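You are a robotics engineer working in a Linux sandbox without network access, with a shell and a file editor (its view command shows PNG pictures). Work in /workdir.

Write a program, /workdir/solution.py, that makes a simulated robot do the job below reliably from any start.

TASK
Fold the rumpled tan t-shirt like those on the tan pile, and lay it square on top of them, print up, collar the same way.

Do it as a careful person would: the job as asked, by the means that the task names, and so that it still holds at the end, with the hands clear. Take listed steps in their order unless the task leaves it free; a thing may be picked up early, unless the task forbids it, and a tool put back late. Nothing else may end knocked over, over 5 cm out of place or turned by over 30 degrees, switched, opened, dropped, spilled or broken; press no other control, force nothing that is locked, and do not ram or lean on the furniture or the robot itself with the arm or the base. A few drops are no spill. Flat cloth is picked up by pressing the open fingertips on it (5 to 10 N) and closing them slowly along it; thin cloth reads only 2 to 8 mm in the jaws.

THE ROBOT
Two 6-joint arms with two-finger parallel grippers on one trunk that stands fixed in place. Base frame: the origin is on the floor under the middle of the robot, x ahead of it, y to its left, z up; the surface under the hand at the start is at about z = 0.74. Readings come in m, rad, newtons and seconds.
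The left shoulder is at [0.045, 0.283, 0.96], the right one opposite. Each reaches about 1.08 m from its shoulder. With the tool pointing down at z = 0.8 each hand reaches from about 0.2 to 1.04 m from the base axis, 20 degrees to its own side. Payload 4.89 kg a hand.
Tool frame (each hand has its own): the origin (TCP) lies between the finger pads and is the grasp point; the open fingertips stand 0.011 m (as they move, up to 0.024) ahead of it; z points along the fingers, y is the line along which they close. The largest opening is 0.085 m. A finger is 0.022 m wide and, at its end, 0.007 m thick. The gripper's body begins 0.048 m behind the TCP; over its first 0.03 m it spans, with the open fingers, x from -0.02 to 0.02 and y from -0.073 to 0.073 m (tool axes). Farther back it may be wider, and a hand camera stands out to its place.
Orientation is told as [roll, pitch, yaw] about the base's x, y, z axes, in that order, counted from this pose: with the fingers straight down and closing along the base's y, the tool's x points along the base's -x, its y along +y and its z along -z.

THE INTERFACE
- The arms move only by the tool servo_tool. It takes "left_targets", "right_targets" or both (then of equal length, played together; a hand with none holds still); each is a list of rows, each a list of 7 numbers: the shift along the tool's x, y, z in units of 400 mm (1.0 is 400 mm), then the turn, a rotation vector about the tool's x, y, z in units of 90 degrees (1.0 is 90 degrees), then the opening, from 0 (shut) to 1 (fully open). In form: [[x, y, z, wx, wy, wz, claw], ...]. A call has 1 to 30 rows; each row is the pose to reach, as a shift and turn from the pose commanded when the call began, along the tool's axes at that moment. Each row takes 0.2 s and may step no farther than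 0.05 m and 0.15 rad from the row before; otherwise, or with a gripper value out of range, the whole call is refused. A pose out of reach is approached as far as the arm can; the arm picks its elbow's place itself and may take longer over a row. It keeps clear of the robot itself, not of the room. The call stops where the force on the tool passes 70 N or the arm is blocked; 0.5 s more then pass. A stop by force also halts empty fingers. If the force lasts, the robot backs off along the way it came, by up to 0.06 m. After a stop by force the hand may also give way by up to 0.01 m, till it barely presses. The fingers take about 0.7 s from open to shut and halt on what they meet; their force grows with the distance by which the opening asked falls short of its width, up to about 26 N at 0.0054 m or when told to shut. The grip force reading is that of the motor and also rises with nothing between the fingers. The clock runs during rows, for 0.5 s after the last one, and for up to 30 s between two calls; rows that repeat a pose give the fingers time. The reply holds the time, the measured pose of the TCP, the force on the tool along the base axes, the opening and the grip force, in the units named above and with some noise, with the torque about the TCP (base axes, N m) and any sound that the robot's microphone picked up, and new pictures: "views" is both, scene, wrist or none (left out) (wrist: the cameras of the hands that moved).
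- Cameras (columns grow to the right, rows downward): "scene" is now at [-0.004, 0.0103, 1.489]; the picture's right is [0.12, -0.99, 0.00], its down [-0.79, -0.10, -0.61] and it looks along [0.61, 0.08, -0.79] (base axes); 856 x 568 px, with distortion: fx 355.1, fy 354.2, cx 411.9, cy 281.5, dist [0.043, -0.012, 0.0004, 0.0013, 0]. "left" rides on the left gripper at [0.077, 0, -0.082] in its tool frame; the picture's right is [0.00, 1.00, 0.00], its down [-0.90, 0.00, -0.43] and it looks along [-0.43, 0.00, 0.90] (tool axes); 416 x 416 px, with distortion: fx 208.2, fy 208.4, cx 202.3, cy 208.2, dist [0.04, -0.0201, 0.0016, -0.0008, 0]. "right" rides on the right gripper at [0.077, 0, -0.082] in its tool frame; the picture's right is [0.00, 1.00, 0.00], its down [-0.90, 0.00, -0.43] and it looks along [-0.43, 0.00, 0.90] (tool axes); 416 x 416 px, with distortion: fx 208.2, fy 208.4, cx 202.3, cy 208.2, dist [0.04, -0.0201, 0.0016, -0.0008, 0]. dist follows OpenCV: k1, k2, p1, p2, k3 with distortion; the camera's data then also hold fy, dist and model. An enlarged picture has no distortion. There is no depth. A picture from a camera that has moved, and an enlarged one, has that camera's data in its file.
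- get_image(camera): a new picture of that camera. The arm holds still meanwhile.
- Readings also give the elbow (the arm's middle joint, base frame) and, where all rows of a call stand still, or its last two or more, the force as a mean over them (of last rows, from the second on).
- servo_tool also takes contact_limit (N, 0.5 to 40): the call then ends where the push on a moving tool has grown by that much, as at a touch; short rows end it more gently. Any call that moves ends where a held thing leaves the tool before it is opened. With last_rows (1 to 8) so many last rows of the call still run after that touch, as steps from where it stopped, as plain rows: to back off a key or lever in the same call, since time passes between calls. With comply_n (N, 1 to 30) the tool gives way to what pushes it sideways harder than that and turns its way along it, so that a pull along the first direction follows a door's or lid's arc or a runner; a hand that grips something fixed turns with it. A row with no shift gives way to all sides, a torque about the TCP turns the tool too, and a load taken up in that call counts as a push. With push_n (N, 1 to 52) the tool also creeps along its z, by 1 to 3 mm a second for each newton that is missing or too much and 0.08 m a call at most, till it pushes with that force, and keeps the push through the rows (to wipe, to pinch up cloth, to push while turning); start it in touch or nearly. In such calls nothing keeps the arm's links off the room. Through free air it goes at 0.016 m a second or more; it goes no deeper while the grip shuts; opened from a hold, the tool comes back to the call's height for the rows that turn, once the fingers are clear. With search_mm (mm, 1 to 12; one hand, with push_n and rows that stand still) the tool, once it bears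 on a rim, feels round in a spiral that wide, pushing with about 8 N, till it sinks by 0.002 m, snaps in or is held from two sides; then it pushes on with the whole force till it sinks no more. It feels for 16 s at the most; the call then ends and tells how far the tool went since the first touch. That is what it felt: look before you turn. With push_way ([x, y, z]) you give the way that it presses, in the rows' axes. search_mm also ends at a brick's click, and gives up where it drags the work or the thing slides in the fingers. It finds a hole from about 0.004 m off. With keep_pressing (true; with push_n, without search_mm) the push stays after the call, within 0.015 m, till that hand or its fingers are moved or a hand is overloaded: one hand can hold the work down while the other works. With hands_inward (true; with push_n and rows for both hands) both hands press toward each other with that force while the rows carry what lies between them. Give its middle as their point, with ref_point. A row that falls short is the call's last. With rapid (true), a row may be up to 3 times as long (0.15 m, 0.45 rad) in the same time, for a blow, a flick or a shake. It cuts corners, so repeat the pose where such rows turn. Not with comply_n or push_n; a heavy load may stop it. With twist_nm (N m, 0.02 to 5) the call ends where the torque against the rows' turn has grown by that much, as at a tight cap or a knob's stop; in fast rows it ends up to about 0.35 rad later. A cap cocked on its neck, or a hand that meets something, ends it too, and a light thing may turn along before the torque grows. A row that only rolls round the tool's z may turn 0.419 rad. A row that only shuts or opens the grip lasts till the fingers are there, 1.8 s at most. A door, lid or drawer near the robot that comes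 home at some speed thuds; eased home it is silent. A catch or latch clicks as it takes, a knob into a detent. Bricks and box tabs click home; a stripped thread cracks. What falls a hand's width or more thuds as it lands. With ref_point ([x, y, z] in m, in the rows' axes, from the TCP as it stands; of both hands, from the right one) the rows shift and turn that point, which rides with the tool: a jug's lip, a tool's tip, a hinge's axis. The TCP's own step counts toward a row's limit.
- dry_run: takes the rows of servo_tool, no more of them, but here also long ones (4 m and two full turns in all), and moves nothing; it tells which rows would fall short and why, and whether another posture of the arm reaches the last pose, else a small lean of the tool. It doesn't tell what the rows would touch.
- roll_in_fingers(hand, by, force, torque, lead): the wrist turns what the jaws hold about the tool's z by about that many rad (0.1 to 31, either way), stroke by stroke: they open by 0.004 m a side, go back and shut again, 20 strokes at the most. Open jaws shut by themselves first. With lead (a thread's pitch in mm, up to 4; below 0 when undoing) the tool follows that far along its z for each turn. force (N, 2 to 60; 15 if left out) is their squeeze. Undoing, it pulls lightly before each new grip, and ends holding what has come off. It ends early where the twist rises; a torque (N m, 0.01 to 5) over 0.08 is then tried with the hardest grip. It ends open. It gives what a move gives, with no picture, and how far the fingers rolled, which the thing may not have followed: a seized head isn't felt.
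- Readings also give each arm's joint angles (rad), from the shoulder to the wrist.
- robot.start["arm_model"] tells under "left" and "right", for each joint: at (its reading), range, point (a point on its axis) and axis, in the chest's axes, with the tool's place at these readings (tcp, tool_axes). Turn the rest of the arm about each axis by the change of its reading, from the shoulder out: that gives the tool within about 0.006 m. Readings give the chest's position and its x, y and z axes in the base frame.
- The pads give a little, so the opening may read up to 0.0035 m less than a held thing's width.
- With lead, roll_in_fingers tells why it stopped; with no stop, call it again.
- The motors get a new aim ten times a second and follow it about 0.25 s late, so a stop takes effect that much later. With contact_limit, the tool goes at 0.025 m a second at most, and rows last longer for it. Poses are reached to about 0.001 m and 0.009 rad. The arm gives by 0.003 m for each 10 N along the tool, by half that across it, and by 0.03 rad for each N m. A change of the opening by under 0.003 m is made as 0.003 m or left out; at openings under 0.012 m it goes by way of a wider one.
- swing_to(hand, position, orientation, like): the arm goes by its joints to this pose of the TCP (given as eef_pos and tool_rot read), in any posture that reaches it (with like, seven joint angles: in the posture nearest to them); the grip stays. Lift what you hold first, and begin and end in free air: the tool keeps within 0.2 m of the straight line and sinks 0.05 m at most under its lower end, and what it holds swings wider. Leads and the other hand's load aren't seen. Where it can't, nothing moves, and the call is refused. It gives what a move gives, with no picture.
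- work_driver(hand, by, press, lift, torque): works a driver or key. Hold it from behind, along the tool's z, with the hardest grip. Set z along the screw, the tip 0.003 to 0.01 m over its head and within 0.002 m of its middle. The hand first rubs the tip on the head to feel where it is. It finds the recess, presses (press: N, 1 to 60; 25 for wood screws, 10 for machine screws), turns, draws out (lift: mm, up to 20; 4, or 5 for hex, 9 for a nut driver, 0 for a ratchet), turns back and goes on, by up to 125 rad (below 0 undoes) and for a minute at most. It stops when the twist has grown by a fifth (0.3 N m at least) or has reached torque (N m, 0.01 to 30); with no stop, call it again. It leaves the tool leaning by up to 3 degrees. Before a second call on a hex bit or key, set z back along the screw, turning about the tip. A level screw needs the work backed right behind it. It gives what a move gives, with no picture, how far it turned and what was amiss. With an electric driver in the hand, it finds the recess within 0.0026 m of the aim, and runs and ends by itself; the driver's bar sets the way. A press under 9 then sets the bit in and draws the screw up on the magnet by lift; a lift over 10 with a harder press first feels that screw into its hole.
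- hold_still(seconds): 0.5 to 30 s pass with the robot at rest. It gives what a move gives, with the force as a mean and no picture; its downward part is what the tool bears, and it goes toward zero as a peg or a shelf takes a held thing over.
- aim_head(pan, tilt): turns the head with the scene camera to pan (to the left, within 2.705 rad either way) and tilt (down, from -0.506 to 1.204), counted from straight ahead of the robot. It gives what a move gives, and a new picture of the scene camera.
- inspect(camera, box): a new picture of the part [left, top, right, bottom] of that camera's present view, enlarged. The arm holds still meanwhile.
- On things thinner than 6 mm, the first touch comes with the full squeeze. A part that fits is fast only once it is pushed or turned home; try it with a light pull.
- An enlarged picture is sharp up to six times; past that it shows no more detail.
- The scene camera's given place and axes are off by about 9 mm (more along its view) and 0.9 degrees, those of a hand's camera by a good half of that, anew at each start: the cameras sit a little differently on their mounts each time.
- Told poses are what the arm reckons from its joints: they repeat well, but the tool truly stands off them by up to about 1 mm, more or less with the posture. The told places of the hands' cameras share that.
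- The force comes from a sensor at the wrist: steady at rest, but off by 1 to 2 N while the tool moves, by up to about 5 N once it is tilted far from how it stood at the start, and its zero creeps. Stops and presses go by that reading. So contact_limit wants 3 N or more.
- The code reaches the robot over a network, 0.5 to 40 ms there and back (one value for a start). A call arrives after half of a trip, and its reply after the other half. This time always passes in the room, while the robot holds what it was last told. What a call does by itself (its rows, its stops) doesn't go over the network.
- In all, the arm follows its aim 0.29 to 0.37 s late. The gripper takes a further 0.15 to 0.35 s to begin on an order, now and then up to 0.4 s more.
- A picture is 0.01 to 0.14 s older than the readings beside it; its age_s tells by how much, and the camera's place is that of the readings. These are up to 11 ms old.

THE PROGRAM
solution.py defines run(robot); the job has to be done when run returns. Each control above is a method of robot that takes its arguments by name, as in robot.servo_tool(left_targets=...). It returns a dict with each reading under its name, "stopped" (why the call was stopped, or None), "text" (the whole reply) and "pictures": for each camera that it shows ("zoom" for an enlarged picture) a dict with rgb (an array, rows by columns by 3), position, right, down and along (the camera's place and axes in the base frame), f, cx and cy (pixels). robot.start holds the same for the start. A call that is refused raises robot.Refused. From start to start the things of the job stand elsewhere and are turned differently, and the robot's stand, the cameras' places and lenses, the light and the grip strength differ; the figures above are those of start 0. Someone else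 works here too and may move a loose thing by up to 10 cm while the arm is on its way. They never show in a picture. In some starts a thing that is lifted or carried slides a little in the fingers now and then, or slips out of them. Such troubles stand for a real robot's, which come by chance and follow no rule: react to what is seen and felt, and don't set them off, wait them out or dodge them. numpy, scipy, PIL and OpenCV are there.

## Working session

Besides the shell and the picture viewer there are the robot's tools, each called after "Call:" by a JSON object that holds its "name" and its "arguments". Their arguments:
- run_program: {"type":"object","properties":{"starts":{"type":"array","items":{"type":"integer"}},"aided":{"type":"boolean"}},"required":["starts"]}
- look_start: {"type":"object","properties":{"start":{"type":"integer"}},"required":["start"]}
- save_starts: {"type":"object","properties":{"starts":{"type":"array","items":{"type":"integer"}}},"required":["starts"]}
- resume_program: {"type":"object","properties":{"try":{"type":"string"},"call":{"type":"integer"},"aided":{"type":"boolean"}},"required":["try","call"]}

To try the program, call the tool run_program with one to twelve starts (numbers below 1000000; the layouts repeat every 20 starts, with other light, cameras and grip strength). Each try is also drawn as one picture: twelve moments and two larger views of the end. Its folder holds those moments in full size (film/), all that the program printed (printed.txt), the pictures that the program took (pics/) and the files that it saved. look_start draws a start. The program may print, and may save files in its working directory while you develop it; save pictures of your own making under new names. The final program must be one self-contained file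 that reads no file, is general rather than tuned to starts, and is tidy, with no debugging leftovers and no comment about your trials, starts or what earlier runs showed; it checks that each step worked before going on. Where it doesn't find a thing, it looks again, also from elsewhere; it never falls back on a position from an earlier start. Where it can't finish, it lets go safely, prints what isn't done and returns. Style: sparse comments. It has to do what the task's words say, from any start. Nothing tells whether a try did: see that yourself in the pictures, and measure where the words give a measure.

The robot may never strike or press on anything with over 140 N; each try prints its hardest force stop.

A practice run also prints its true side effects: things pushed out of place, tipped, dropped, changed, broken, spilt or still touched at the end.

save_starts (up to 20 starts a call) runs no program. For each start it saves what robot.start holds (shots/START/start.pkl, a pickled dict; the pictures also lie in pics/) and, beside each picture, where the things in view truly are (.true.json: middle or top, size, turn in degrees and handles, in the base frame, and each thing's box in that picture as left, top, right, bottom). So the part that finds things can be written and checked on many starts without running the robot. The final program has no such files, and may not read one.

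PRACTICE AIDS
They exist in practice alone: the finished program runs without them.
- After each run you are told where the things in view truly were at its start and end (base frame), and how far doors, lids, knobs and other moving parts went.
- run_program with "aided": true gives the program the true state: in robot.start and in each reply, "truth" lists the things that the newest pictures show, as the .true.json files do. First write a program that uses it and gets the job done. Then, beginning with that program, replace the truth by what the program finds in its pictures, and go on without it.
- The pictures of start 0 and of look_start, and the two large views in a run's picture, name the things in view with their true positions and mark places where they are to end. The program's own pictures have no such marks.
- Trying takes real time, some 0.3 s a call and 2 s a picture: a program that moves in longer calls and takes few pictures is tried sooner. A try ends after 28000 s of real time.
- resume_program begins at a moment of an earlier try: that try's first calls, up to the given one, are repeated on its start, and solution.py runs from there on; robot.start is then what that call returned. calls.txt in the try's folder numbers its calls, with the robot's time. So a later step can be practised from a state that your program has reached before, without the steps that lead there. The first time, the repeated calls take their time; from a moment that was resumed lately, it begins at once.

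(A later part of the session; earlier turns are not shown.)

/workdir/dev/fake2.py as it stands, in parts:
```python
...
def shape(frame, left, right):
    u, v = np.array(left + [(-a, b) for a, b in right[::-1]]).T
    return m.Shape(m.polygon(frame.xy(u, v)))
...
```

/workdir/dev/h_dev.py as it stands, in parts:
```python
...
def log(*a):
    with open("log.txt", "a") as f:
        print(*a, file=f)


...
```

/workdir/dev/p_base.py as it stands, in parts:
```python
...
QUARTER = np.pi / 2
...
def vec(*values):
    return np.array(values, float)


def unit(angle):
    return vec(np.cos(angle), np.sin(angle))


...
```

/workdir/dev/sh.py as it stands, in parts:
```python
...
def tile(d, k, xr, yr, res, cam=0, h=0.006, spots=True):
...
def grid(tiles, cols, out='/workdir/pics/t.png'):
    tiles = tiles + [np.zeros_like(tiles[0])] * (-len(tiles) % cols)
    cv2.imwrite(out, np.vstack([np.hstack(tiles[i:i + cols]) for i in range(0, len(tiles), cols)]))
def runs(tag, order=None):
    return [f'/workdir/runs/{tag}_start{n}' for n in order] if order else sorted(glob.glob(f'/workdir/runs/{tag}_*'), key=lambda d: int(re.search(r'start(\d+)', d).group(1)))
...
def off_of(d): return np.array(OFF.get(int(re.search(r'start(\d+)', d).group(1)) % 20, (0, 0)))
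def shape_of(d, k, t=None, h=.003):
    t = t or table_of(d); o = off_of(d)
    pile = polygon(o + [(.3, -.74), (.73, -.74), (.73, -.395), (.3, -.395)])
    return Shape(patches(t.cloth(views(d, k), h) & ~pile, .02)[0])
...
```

```bash
cd /workdir; ls runs | tail -40
```

```text
010_start50
010_start51
010_start52
010_start59
012_start60
012_start61
012_start62
012_start63
012_start64
012_start65
012_start68
012_start70
012_start72
012_start73
012_start75
012_start79
014_start66
014_start67
014_start69
014_start71
014_start74
014_start76
014_start77
014_start78
014_start80
014_start81
014_start82
014_start83
015_start84
015_start85
015_start87
015_start88
015_start89
015_start91
015_start92
015_start93
015_start95
015_start96
015_start97
015_start99
```

```bash
cd /workdir; for n in 84 87 91 93 85 88 89 99 95 92; do echo "== $n"; grep -A14 "^SPOTS" runs/015_start$n/log.txt | awk '/^SPOTS/{buf=""} {buf=buf"\n"$0} /NOTE lifted|stopped|force/{last=buf} END{print last}' | cut -c1-230 | grep -v DRIFT | grep -E "pinch|press|grip|NOTE|carry" | head -8; done
```

```text
== 84
62 take/pinch/move t=160.3 real=1858 | l [0.375, 0.323, 0.774] F=[-0.3, -0.8, 0.8] o=58.5 g=0.1 | r [0.64, 0.314, 0.773] F=[-0.3, 1.0, -1.6] o=58.5 g=0.1 
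63 pinch/press/stay t=161.5 real=1880 | l [0.376, 0.325, 0.768] F=[-0.5, -0.6, 0.6] o=58.5 g=0.3 | r [0.64, 0.319, 0.766] F=[3.0, -3.1, 8.3] o=60.5 g=4.0 
64 pinch/press/stay t=162.7 real=1900 | l [0.376, 0.325, 0.766] F=[-3.4, -2.2, 10.0] o=59.7 g=2.7 | r [0.64, 0.319, 0.766] F=[3.2, -2.9, 9.1] o=60.5 g=3.7 
65 take/take/pinch t=165.4 real=1959 | l [0.397, 0.32, 0.771] F=[-3.4, 1.5, 13.0] o=12.9 g=3.7 | r [0.617, 0.316, 0.772] F=[1.6, 1.4, 12.4] o=14.4 g=3.3 
66 pinch/grip/stay t=166.7 real=1993 | l [0.398, 0.319, 0.771] F=[1.0, -1.6, 11.5] o=6.6 g=16.3 | r [0.617, 0.316, 0.772] F=[-2.0, 1.5, 12.6] o=7.4 g=22.2 
67 take_all_layers/carry/move t=169.1 real=2080 | l [0.396, 0.16, 0.967] F=[0.2, 0.0, -0.2] o=5.5 g=25.2 | r [0.613, 0.156, 0.963] F=[-0.7, 1.4, -3.5] o=6.2 g=19.8 
NOTE lifted [np.float64(0.0), np.float64(0.0)] []
== 87
59 take/pinch/move t=160.9 real=1940 | l [0.422, 0.317, 0.771] F=[-0.1, -0.1, 0.7] o=58.3 g=0.2 | r [0.675, 0.303, 0.773] F=[-0.1, -1.0, 2.1] o=58.3 g=0.2 
60 pinch/press/stay t=162.2 real=1959 | l [0.424, 0.317, 0.765] F=[-0.7, 0.1, 5.1] o=58.3 g=0.9 | r [0.675, 0.306, 0.768] F=[-0.4, -2.2, 3.3] o=58.3 g=0.4 
61 pinch/press/stay t=163.5 real=1981 | l [0.424, 0.317, 0.764] F=[-2.5, 0.3, 9.3] o=59.2 g=3.0 | r [0.674, 0.307, 0.767] F=[0.9, -3.9, 8.1] o=58.9 g=1.6 
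62 pinch/press/stay t=164.8 real=1999 | l [0.424, 0.317, 0.764] F=[-3.0, 0.1, 9.4] o=59.2 g=2.7 | r [0.674, 0.307, 0.767] F=[1.7, -4.7, 8.3] o=59.2 g=1.1 
63 pinch/press/stay t=166.1 real=2027 | l [0.424, 0.317, 0.764] F=[-3.0, 0.2, 9.4] o=59.2 g=2.2 | r [0.674, 0.307, 0.767] F=[1.9, -4.8, 8.3] o=59.2 g=2.1 
64 take/take/pinch t=168.2 real=2106 | l [0.444, 0.314, 0.769] F=[-3.2, 1.5, 13.4] o=12.8 g=7.2 | r [0.654, 0.304, 0.771] F=[2.7, 0.5, 13.0] o=11.5 g=3.2 
65 pinch/grip/stay t=170.6 real=2197 | l [0.446, 0.314, 0.77] F=[0.8, 0.9, 11.0] o=7.6 g=26.9 | r [0.653, 0.303, 0.772] F=[0.4, -0.4, 11.1] o=3.6 g=29.8 
66 take_all_layers/carry/move t=173.1 real=2258 | l [0.445, 0.155, 0.967] F=[-0.3, 0.1, -0.4] o=7.2 g=24.7 | r [0.653, 0.143, 0.966] F=[0.0, -1.2, 1.1] o=3.6 g=29.6 
== 91
63 take/pinch/move t=168.8 real=1980 | l [0.374, 0.27, 0.771] F=[0.0, -0.5, 0.3] o=58.0 g=0.5 | r [0.63, 0.264, 0.773] F=[0.4, 0.9, 1.9] o=58.3 g=0.2 
64 pinch/press/stay t=170.0 real=2020 | l [0.374, 0.27, 0.765] F=[-1.4, 0.2, 6.8] o=58.8 g=1.1 | r [0.628, 0.266, 0.767] F=[0.7, 1.0, 1.3] o=58.8 g=0.5 
65 pinch/press/stay t=171.3 real=2070 | l [0.374, 0.271, 0.764] F=[-2.8, -3.0, 8.6] o=59.2 g=2.5 | r [0.628, 0.266, 0.766] F=[2.5, -1.9, 8.3] o=59.5 g=2.3 
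66 take/take/pinch t=173.3 real=2137 | l [0.395, 0.267, 0.77] F=[-2.7, 0.3, 13.6] o=13.2 g=5.3 | r [0.609, 0.262, 0.771] F=[2.5, 2.4, 11.3] o=12.7 g=5.0 
67 pinch/grip/stay t=178.9 real=2330 | l [0.396, 0.266, 0.771] F=[-0.2, -0.6, 10.5] o=7.9 g=24.5 | r [0.608, 0.262, 0.771] F=[0.7, 0.9, 9.4] o=7.9 g=11.9 
68 take_all_layers/carry/move t=181.6 real=2445 | l [0.395, 0.106, 0.967] F=[0.3, 0.0, -1.0] o=6.7 g=22.0 | r [0.606, 0.103, 0.967] F=[0.2, 0.8, 0.2] o=6.5 g=7.9 
NOTE lifted [np.float64(0.0), np.float64(0.0)] []
== 93
107 take/pinch/move t=263.1 real=3264 | l [0.357, 0.3, 0.773] F=[-0.3, -1.0, 1.7] o=58.0 g=0.5 | r [0.616, 0.305, 0.773] F=[0.6, -0.8, 0.6] o=58.0 g=0.3 
108 pinch/press/stay t=264.3 real=3286 | l [0.358, 0.302, 0.769] F=[-0.1, -1.1, 1.5] o=58.0 g=0.3 | r [0.615, 0.307, 0.766] F=[1.3, -3.4, 5.3] o=58.8 g=1.7 
109 pinch/press/stay t=265.6 real=3298 | l [0.359, 0.303, 0.767] F=[-0.2, -0.5, 6.7] o=58.3 g=1.5 | r [0.616, 0.308, 0.766] F=[1.9, -4.1, 7.6] o=59.2 g=1.7 
110 pinch/press/stay t=266.8 real=3306 | l [0.359, 0.303, 0.767] F=[-1.0, -0.8, 8.0] o=58.8 g=1.5 | r [0.615, 0.308, 0.766] F=[2.2, -2.5, 9.4] o=59.5 g=3.1 
111 take/take/pinch t=268.8 real=3327 | l [0.38, 0.298, 0.77] F=[-3.1, -0.2, 13.5] o=12.7 g=4.5 | r [0.595, 0.304, 0.772] F=[3.7, 0.3, 13.0] o=12.0 g=5.1 
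112 pinch/grip/stay t=270.4 real=3343 | l [0.381, 0.298, 0.771] F=[1.8, -0.4, 11.3] o=7.2 g=15.5 | r [0.595, 0.303, 0.772] F=[3.1, 0.1, 10.2] o=6.5 g=16.5 
113 take_all_layers/carry/move t=272.8 real=3364 | l [0.386, 0.137, 0.967] F=[0.3, -1.2, 0.1] o=6.7 g=13.9 | r [0.599, 0.142, 0.965] F=[0.4, -0.2, -0.7] o=5.3 g=24.9 
NOTE lifted [np.float64(0.0), np.float64(0.0)] []
== 85
61 take/pinch/move t=164.1 real=1950 | l [0.378, 0.266, 0.771] F=[0.9, 1.2, 0.2] o=58.1 g=0.3 | r [0.648, 0.254, 0.772] F=[-0.3, 0.0, 0.8] o=58.1 g=0.1 
62 pinch/press/stay t=165.4 real=1977 | l [0.379, 0.265, 0.765] F=[-0.5, 1.1, 5.8] o=58.9 g=1.2 | r [0.647, 0.255, 0.766] F=[0.2, -0.4, 6.7] o=58.5 g=0.9 
63 pinch/press/stay t=166.8 real=2009 | l [0.379, 0.265, 0.764] F=[-2.1, 1.2, 9.8] o=59.3 g=2.6 | r [0.647, 0.255, 0.765] F=[1.3, -1.4, 9.2] o=59.3 g=2.1 
64 take/take/pinch t=169.7 real=2120 | l [0.401, 0.262, 0.77] F=[-0.5, 1.4, 11.6] o=13.7 g=3.6 | r [0.627, 0.252, 0.77] F=[2.2, -0.2, 12.9] o=12.9 g=3.4 
65 pinch/grip/stay t=175.4 real=2299 | l [0.401, 0.261, 0.77] F=[2.3, 1.2, 10.5] o=7.4 g=18.2 | r [0.626, 0.252, 0.77] F=[0.3, -1.0, 10.7] o=8.6 g=12.0 
66 take_all_layers/carry/move t=178.0 real=2375 | l [0.398, 0.101, 0.965] F=[0.9, 0.8, -1.3] o=7.0 g=18.2 | r [0.622, 0.092, 0.965] F=[-0.8, 0.2, -0.4] o=6.2 g=6.7 
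NOTE lifted [np.float64(0.0), np.float64(0.0)] []
== 88
62 take/pinch/move t=163.8 real=2149 | l [0.372, 0.31, 0.773] F=[0.2, -0.5, 0.1] o=57.5 g=0.1 | r [0.636, 0.305, 0.774] F=[-0.8, 0.3, 0.6] o=58.4 g=0.2 
63 pinch/press/stay t=165.1 real=2174 | l [0.373, 0.312, 0.767] F=[-1.1, -3.0, 6.3] o=58.0 g=1.0 | r [0.635, 0.308, 0.767] F=[1.4, -3.8, 9.1] o=59.1 g=3.0 
64 pinch/press/stay t=166.4 real=2201 | l [0.373, 0.312, 0.766] F=[-1.4, -3.5, 7.2] o=58.4 g=2.0 | r [0.635, 0.308, 0.767] F=[1.4, -3.6, 9.3] o=59.1 g=3.1 
65 take/take/pinch t=169.3 real=2282 | l [0.394, 0.307, 0.77] F=[0.3, 0.2, 11.1] o=12.4 g=6.4 | r [0.613, 0.305, 0.771] F=[1.9, 0.6, 11.7] o=13.1 g=1.9 
66 pinch/grip/stay t=175.0 real=2493 | l [0.394, 0.306, 0.77] F=[1.0, 0.2, 11.0] o=7.6 g=20.8 | r [0.612, 0.305, 0.772] F=[-0.8, 1.1, 12.2] o=6.4 g=14.9 
67 take_all_layers/carry/move t=177.7 real=2619 | l [0.394, 0.147, 0.967] F=[0.6, 0.2, -0.9] o=6.9 g=16.5 | r [0.611, 0.144, 0.965] F=[-1.4, 0.4, -0.4] o=4.4 g=41.9 
NOTE lifted [np.float64(0.0), np.float64(0.0)] []
== 89
59 take/pinch/move t=153.3 real=1713 | l [0.378, 0.27, 0.771] F=[-0.6, 0.7, 0.7] o=58.0 g=0.7 | r [0.643, 0.262, 0.773] F=[0.1, -0.8, 0.5] o=58.3 g=0.1 
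60 pinch/press/stay t=154.7 real=1735 | l [0.379, 0.27, 0.765] F=[-1.4, 1.5, 6.1] o=58.3 g=1.5 | r [0.643, 0.263, 0.766] F=[1.1, -2.5, 7.1] o=59.0 g=2.1 
61 pinch/press/stay t=155.9 real=1757 | l [0.38, 0.27, 0.764] F=[-2.8, 1.8, 9.9] o=58.7 g=2.4 | r [0.644, 0.263, 0.765] F=[2.6, -4.8, 9.2] o=59.8 g=2.8 
62 take/take/pinch t=157.9 real=1808 | l [0.401, 0.266, 0.769] F=[-3.9, 1.3, 14.0] o=14.8 g=3.5 | r [0.622, 0.261, 0.771] F=[3.4, -0.4, 11.8] o=14.0 g=1.5 
63 pinch/grip/stay t=159.7 real=1856 | l [0.4, 0.267, 0.77] F=[-1.2, 1.3, 10.6] o=7.6 g=19.7 | r [0.621, 0.261, 0.771] F=[1.1, -0.5, 10.8] o=7.2 g=23.8 
64 take_all_layers/carry/move t=162.2 real=1908 | l [0.401, 0.106, 0.966] F=[0.3, 0.7, -1.1] o=6.8 g=17.9 | r [0.619, 0.098, 0.965] F=[0.3, -0.4, -0.1] o=6.1 g=20.3 
NOTE lifted [np.float64(0.0), np.float64(0.0)] []
== 99
61 take/pinch/move t=160.6 real=1854 | l [0.43, 0.354, 0.771] F=[0.1, -0.1, 0.8] o=57.7 g=0.0 | r [0.687, 0.324, 0.772] F=[-0.9, 2.0, 3.1] o=58.5 g=0.4 
62 pinch/press/stay t=161.8 real=1873 | l [0.43, 0.354, 0.765] F=[-1.6, 1.1, 7.5] o=58.5 g=1.6 | r [0.687, 0.329, 0.768] F=[-0.9, -1.4, 7.9] o=58.9 g=0.9 
63 pinch/press/stay t=163.0 real=1893 | l [0.43, 0.354, 0.765] F=[-2.9, 1.1, 9.7] o=58.9 g=2.3 | r [0.687, 0.33, 0.768] F=[0.4, -2.3, 9.3] o=59.3 g=2.1 
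64 take/take/pinch t=166.0 real=1959 | l [0.451, 0.35, 0.769] F=[-2.9, 0.9, 11.5] o=15.2 g=4.7 | r [0.666, 0.328, 0.771] F=[2.3, 2.7, 16.2] o=14.4 g=3.2 
65 pinch/grip/stay t=171.6 real=2151 | l [0.452, 0.351, 0.771] F=[-0.2, -0.1, 10.2] o=7.0 g=23.1 | r [0.665, 0.327, 0.771] F=[-0.9, 2.6, 15.5] o=8.6 g=10.4 
66 take_all_layers/carry/move t=174.0 real=2210 | l [0.442, 0.189, 0.966] F=[0.1, 0.6, -0.3] o=6.2 g=20.8 | r [0.656, 0.169, 0.965] F=[-1.4, 2.8, 1.5] o=6.6 g=6.2 
NOTE lifted [np.float64(0.0), np.float64(0.0)] []
== 95
117 take/pinch/move t=306.6 real=3694 | l [0.37, 0.313, 0.773] F=[-0.2, -0.6, 1.2] o=58.0 g=0.0 | r [0.632, 0.311, 0.774] F=[-0.2, 0.9, 0.2] o=58.0 g=0.1 
118 pinch/press/stay t=307.8 real=3708 | l [0.371, 0.315, 0.768] F=[-0.5, -0.7, 1.3] o=58.0 g=0.5 | r [0.632, 0.315, 0.767] F=[1.2, -3.4, 8.0] o=58.9 g=2.6 
119 pinch/press/stay t=309.1 real=3721 | l [0.371, 0.315, 0.767] F=[-2.4, -2.9, 9.5] o=58.9 g=2.4 | r [0.632, 0.315, 0.767] F=[1.3, -3.4, 8.2] o=58.9 g=2.3 
120 take/take/pinch t=311.1 real=3748 | l [0.392, 0.31, 0.771] F=[-3.0, 2.1, 13.8] o=13.6 g=2.8 | r [0.612, 0.312, 0.771] F=[2.9, 1.6, 13.5] o=14.0 g=4.5 
121 pinch/grip/stay t=316.7 real=3813 | l [0.392, 0.31, 0.772] F=[-1.8, 1.4, 11.8] o=7.1 g=12.8 | r [0.611, 0.311, 0.772] F=[0.4, 2.2, 11.0] o=8.5 g=14.0 
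122 take_all_layers/carry/move t=319.3 real=3846 | l [0.392, 0.15, 0.968] F=[-0.3, -0.3, 0.2] o=6.9 g=10.6 | r [0.61, 0.15, 0.965] F=[-0.3, 0.7, -0.6] o=6.9 g=10.0 
NOTE lifted [np.float64(0.0), np.float64(0.0)] []
== 92
77 take/pinch/move t=195.0 real=2544 | l [0.448, 0.484, 0.767] F=[-0.5, -0.2, 0.3] o=40.0 g=0.2 | r [0.622, 0.472, 0.774] F=[3.7, 4.7, 14.2] o=40.0 g=0.1 
78 pinch/press/stay t=196.2 real=2599 | l [0.448, 0.484, 0.766] F=[-1.0, -0.1, 8.4] o=40.5 g=1.0 | r [0.623, 0.473, 0.773] F=[1.9, 0.1, 13.6] o=40.0 g=0.1 
79 pinch/grip/stay t=198.7 real=2742 | l [0.449, 0.484, 0.768] F=[1.2, -0.1, 2.3] o=4.4 g=7.9 | r [0.623, 0.476, 0.775] F=[2.2, 2.0, 4.0] o=3.5 g=34.9 stopped in row 1 (right hand): the force on the tool passed its limit at 70 N (
```

```bash
cd /workdir; cat > /tmp/a.py <<'E'
exec(open('/workdir/dev/sh.py').read())
R=runs('015',[84,87,91,85,88,89])+runs('014',[66,67,69,71,74,76])
T=[tile(d,4,(0.28,0.74),(-0.05,0.48),0.0013,cam=1,h=.012) for d in R]
grid(T,4)
E
python /tmp/a.py
```

```text
(no output)
```

View /workdir/pics/t.png

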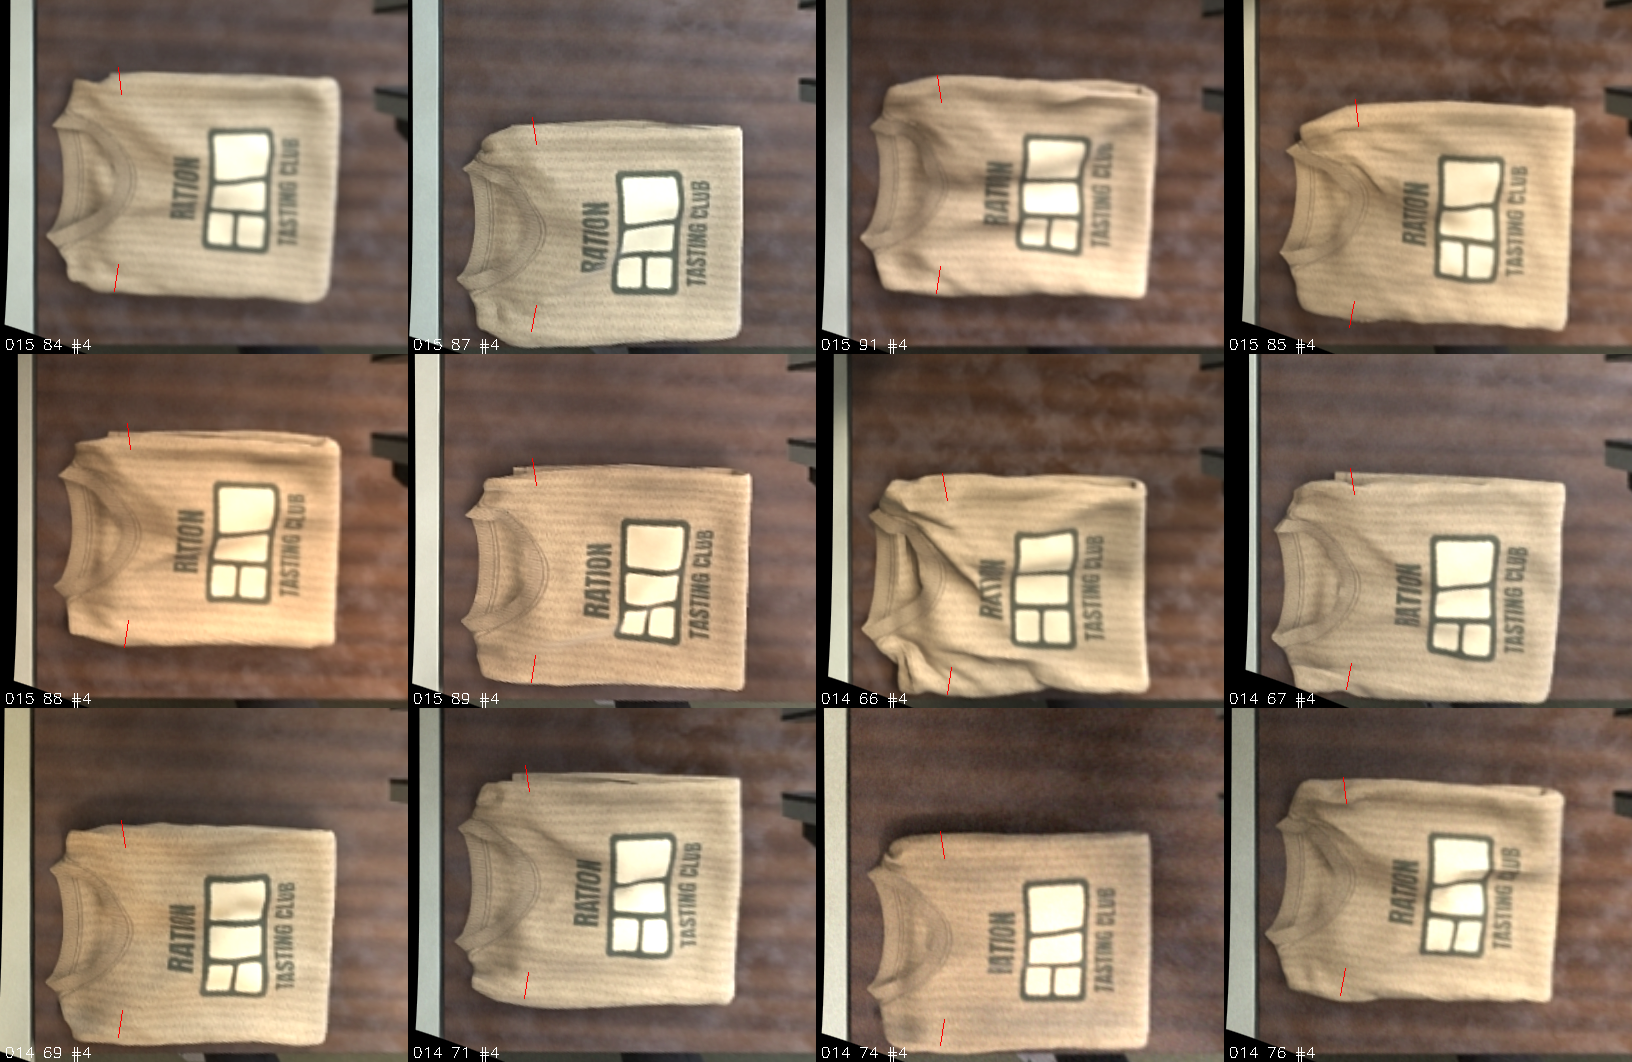

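```bash
cd /workdir; for n in 84 87 91 93; do ls runs/015_start$n/pics | tail -22 | grep png | tr '\n' ' '; echo; done; cat > /tmp/a.py <<'E'
exec(open('/workdir/dev/sh.py').read())
R=runs('015',[84,87,91,93])
T=[]
for d in R:
    fs=sorted(glob.glob(d+'/pics/*.png'))
    print(d,[os.path.basename(f) for f in fs[-16:]])
E
python /tmp/a.py; grep -n "take_all_layers\|stack" runs/015_start84/log.txt | cut -c1-200; tail -15 runs/015_start84/calls.txt | cut -c1-150
```

```text
086_scene.png 087_scene.png 088_scene.png 091_left.png 091_right.png 093_left.png 093_right.png 094_zoom.png 095_right.png 096_right.png 098_right.png 
086_scene.png 087_scene.png 088_scene.png 091_left.png 091_right.png 093_left.png 093_right.png 094_zoom.png 095_right.png 096_right.png 098_right.png 
088_scene.png 089_scene.png 092_left.png 092_right.png 094_left.png 094_right.png 095_zoom.png 096_right.png 097_left.png 097_right.png 099_right.png 
136_scene.png 137_scene.png 138_scene.png 141_left.png 141_right.png 142_left.png 142_right.png 143_zoom.png 144_right.png 146_right.png 147_right.png 
/workdir/runs/015_start84 ['075_zoom.png', '077_zoom.png', '084_left.png', '084_right.png', '085_zoom.png', '086_scene.png', '087_scene.png', '088_scene.png', '091_left.png', '091_right.png', '093_left.png', '093_right.png', '094_zoom.png', '095_right.png', '096_right.png', '098_right.png']
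/workdir/runs/015_start87 ['072_zoom.png', '074_zoom.png', '083_left.png', '083_right.png', '085_zoom.png', '086_scene.png', '087_scene.png', '088_scene.png', '091_left.png', '091_right.png', '093_left.png', '093_right.png', '094_zoom.png', '095_right.png', '096_right.png', '098_right.png']
/workdir/runs/015_start91 ['076_zoom.png', '078_zoom.png', '086_left.png', '086_right.png', '087_zoom.png', '088_scene.png', '089_scene.png', '092_left.png', '092_right.png', '094_left.png', '094_right.png', '095_zoom.png', '096_right.png', '097_left.png', '097_right.png', '099_right.png']
/workdir/runs/015_start93 ['124_zoom.png', '127_zoom.png', '134_left.png', '134_right.png', '135_zoom.png', '136_scene.png', '137_scene.png', '138_scene.png', '141_left.png', '141_right.png', '142_left.png', '142_right.png', '143_zoom.png', '144_right.png', '146_right.png', '147_right.png']
71:STEP stack next look 4
84:67 take_all_layers/carry/move t=169.1 real=2080 | l [0.396, 0.16, 0.967] F=[0.2, 0.0, -0.2] o=5.5 g=25.2 | r [0.613, 0.156, 0.963] F=[-0.7, 1.4, -3.5] o=6.2 g=19.8 
88:69 stack/carry/move t=176.2 real=2254 | l [0.304, -0.45, 1.12] F=[-0.8, -0.7, -0.9] o=5.1 g=24.6 | r [0.298, -0.676, 1.127] F=[0.4, 0.7, -1.5] o=5.9 g=19.0 
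89:70 stack/carry/move t=177.2 real=2281 | l [0.305, -0.45, 1.119] F=[-0.6, -0.9, -0.2] o=5.1 g=24.8 | r [0.298, -0.676, 1.126] F=[-0.2, 0.8, -1.8] o=5.9 g=19.2 
90:71 stack/carry/move t=181.2 real=2380 | l [0.596, -0.447, 0.818] F=[-2.3, -1.3, -0.1] o=5.1 g=24.9 | r [0.598, -0.675, 0.818] F=[0.7, -0.1, 1.4] o=5.9 g=18.9 
92:73 stack/let_go/move t=184.7 real=2500 | l [0.584, -0.403, 0.901] F=[-1.2, -1.6, -0.2] o=19.9 g=0.0 | r [0.59, -0.714, 0.903] F=[1.7, 0.2, -1.8] o=19.9 g=0.1 
65 165.4 s servo_tool
66 166.7 s servo_tool
67 169.1 s servo_tool
68 169.3 s inspect
69 176.2 s servo_tool
70 177.2 s servo_tool
71 181.2 s servo_tool
72 182.5 s servo_tool
73 184.7 s servo_tool
74 191.9 s servo_tool
75 194.4 s servo_tool
76 194.4 s inspect
77 196.7 s servo_tool
78 202.8 s servo_tool
79 205.5 s servo_tool
```

```bash
cd /workdir; cat > /tmp/a.py <<'E'
exec(open('/workdir/dev/sh.py').read())
R=runs('015',[84,87,91,93])
T=[]
for d in R:
    fs=sorted(glob.glob(d+'/pics/*.png'))
    z=[f for f in fs if 'zoom' in f][-2]
    im=cv2.imread(z); print(im.shape)
    h,w=im.shape[:2]
    T.append(cv2.resize(im[int(.1*h):, :int(.6*w)],(480,420)))
for d in R:
    T.append(cv2.resize(tile(d,'end',(0.28,0.74),(-0.79,-0.264),0.0011,cam=1,h=.05),(480,420)))
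grid(T,4)
E
python /tmp/a.py
```

```text
(569, 856, 3)
(569, 856, 3)
(569, 856, 3)
(569, 856, 3)
```

View /workdir/pics/t.png

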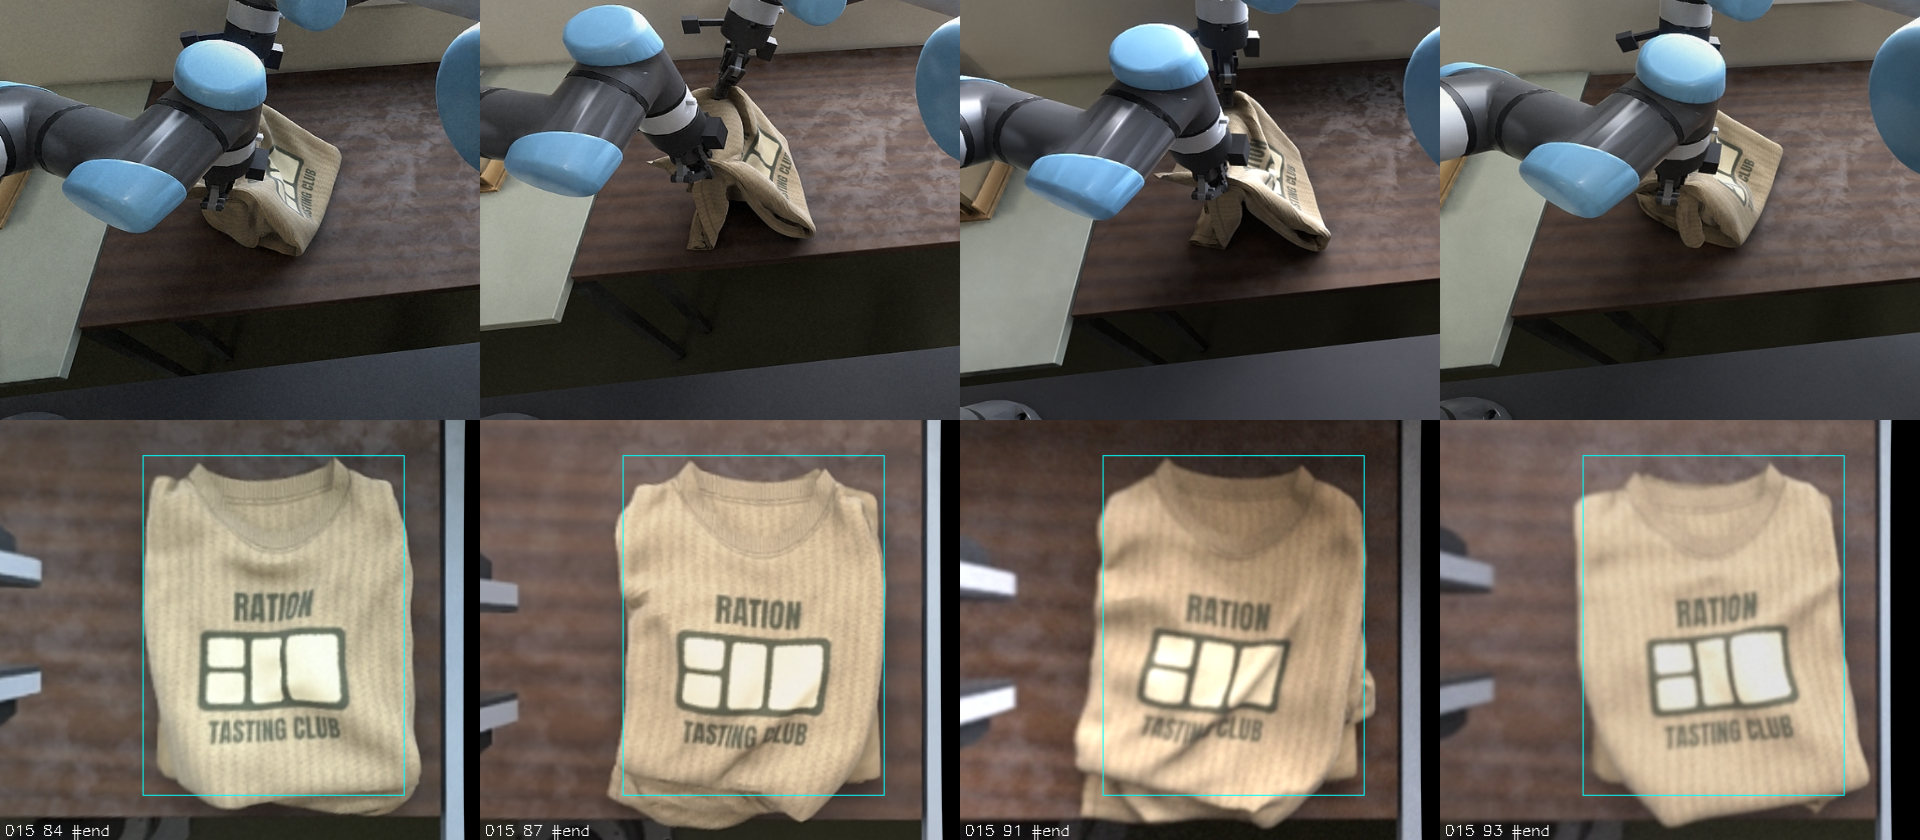

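```bash
cd /workdir; cat > /tmp/a.py <<'E'
exec(open('/workdir/dev/sh.py').read())
def last_looks(d):
    L=open(d+'/log.txt').read().splitlines()
    ks=[i for i,l in enumerate(L) if l.startswith('SPOTS')]
    held=[i for i,l in enumerate(L) if l.startswith('NOTE lifted')]
    if not held: return None
    i=max(k for k in ks if k<held[0]); k=int(L[i].split()[1])
    return k, ast.literal_eval(L[i].split(' ',2)[2])
R=runs('015',[84,93,87,91,85,88,89,99,95])+runs('014',[67,69,71,74,76,77])
T=[]
for d in R:
    k,spots=last_looks(d)
    S=shape_of(d,k-1); P=shape_of(d,k,h=.006)
    c=np.mean([s[:2] for s in spots],0)-off_of(d)
    xr=(c[0]-.19,c[0]+.19); yr=(c[1]-.07,c[1]+.09); res=.0007
    im=tile(d,k,xr,yr,res,cam=1,h=.005,spots=False)
    off=off_of(d)
    px=lambda p:(((np.array([xr[1],yr[1]])+off-p)/res)[...,::-1]).round().astype('i4')
    cv2.polylines(im,[px(S.outline)],True,(255,0,0),1)
    out=[]
    for x,y,a in spots:
        e=unit(a); n=unit(a+QUARTER); m=vec(x,y)
        for s in (1,-1):
            q=np.array([m+s*e*dd+n*w for dd,w in ((.0285,-.011),(.0355,-.011),(.0355,.011),(.0285,.011))])
            cv2.polylines(im,[px(q)],True,(0,0,255),1)
    T.append(im)
grid(T,8)
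E
python /tmp/a.py
```

```text
(no output)
```

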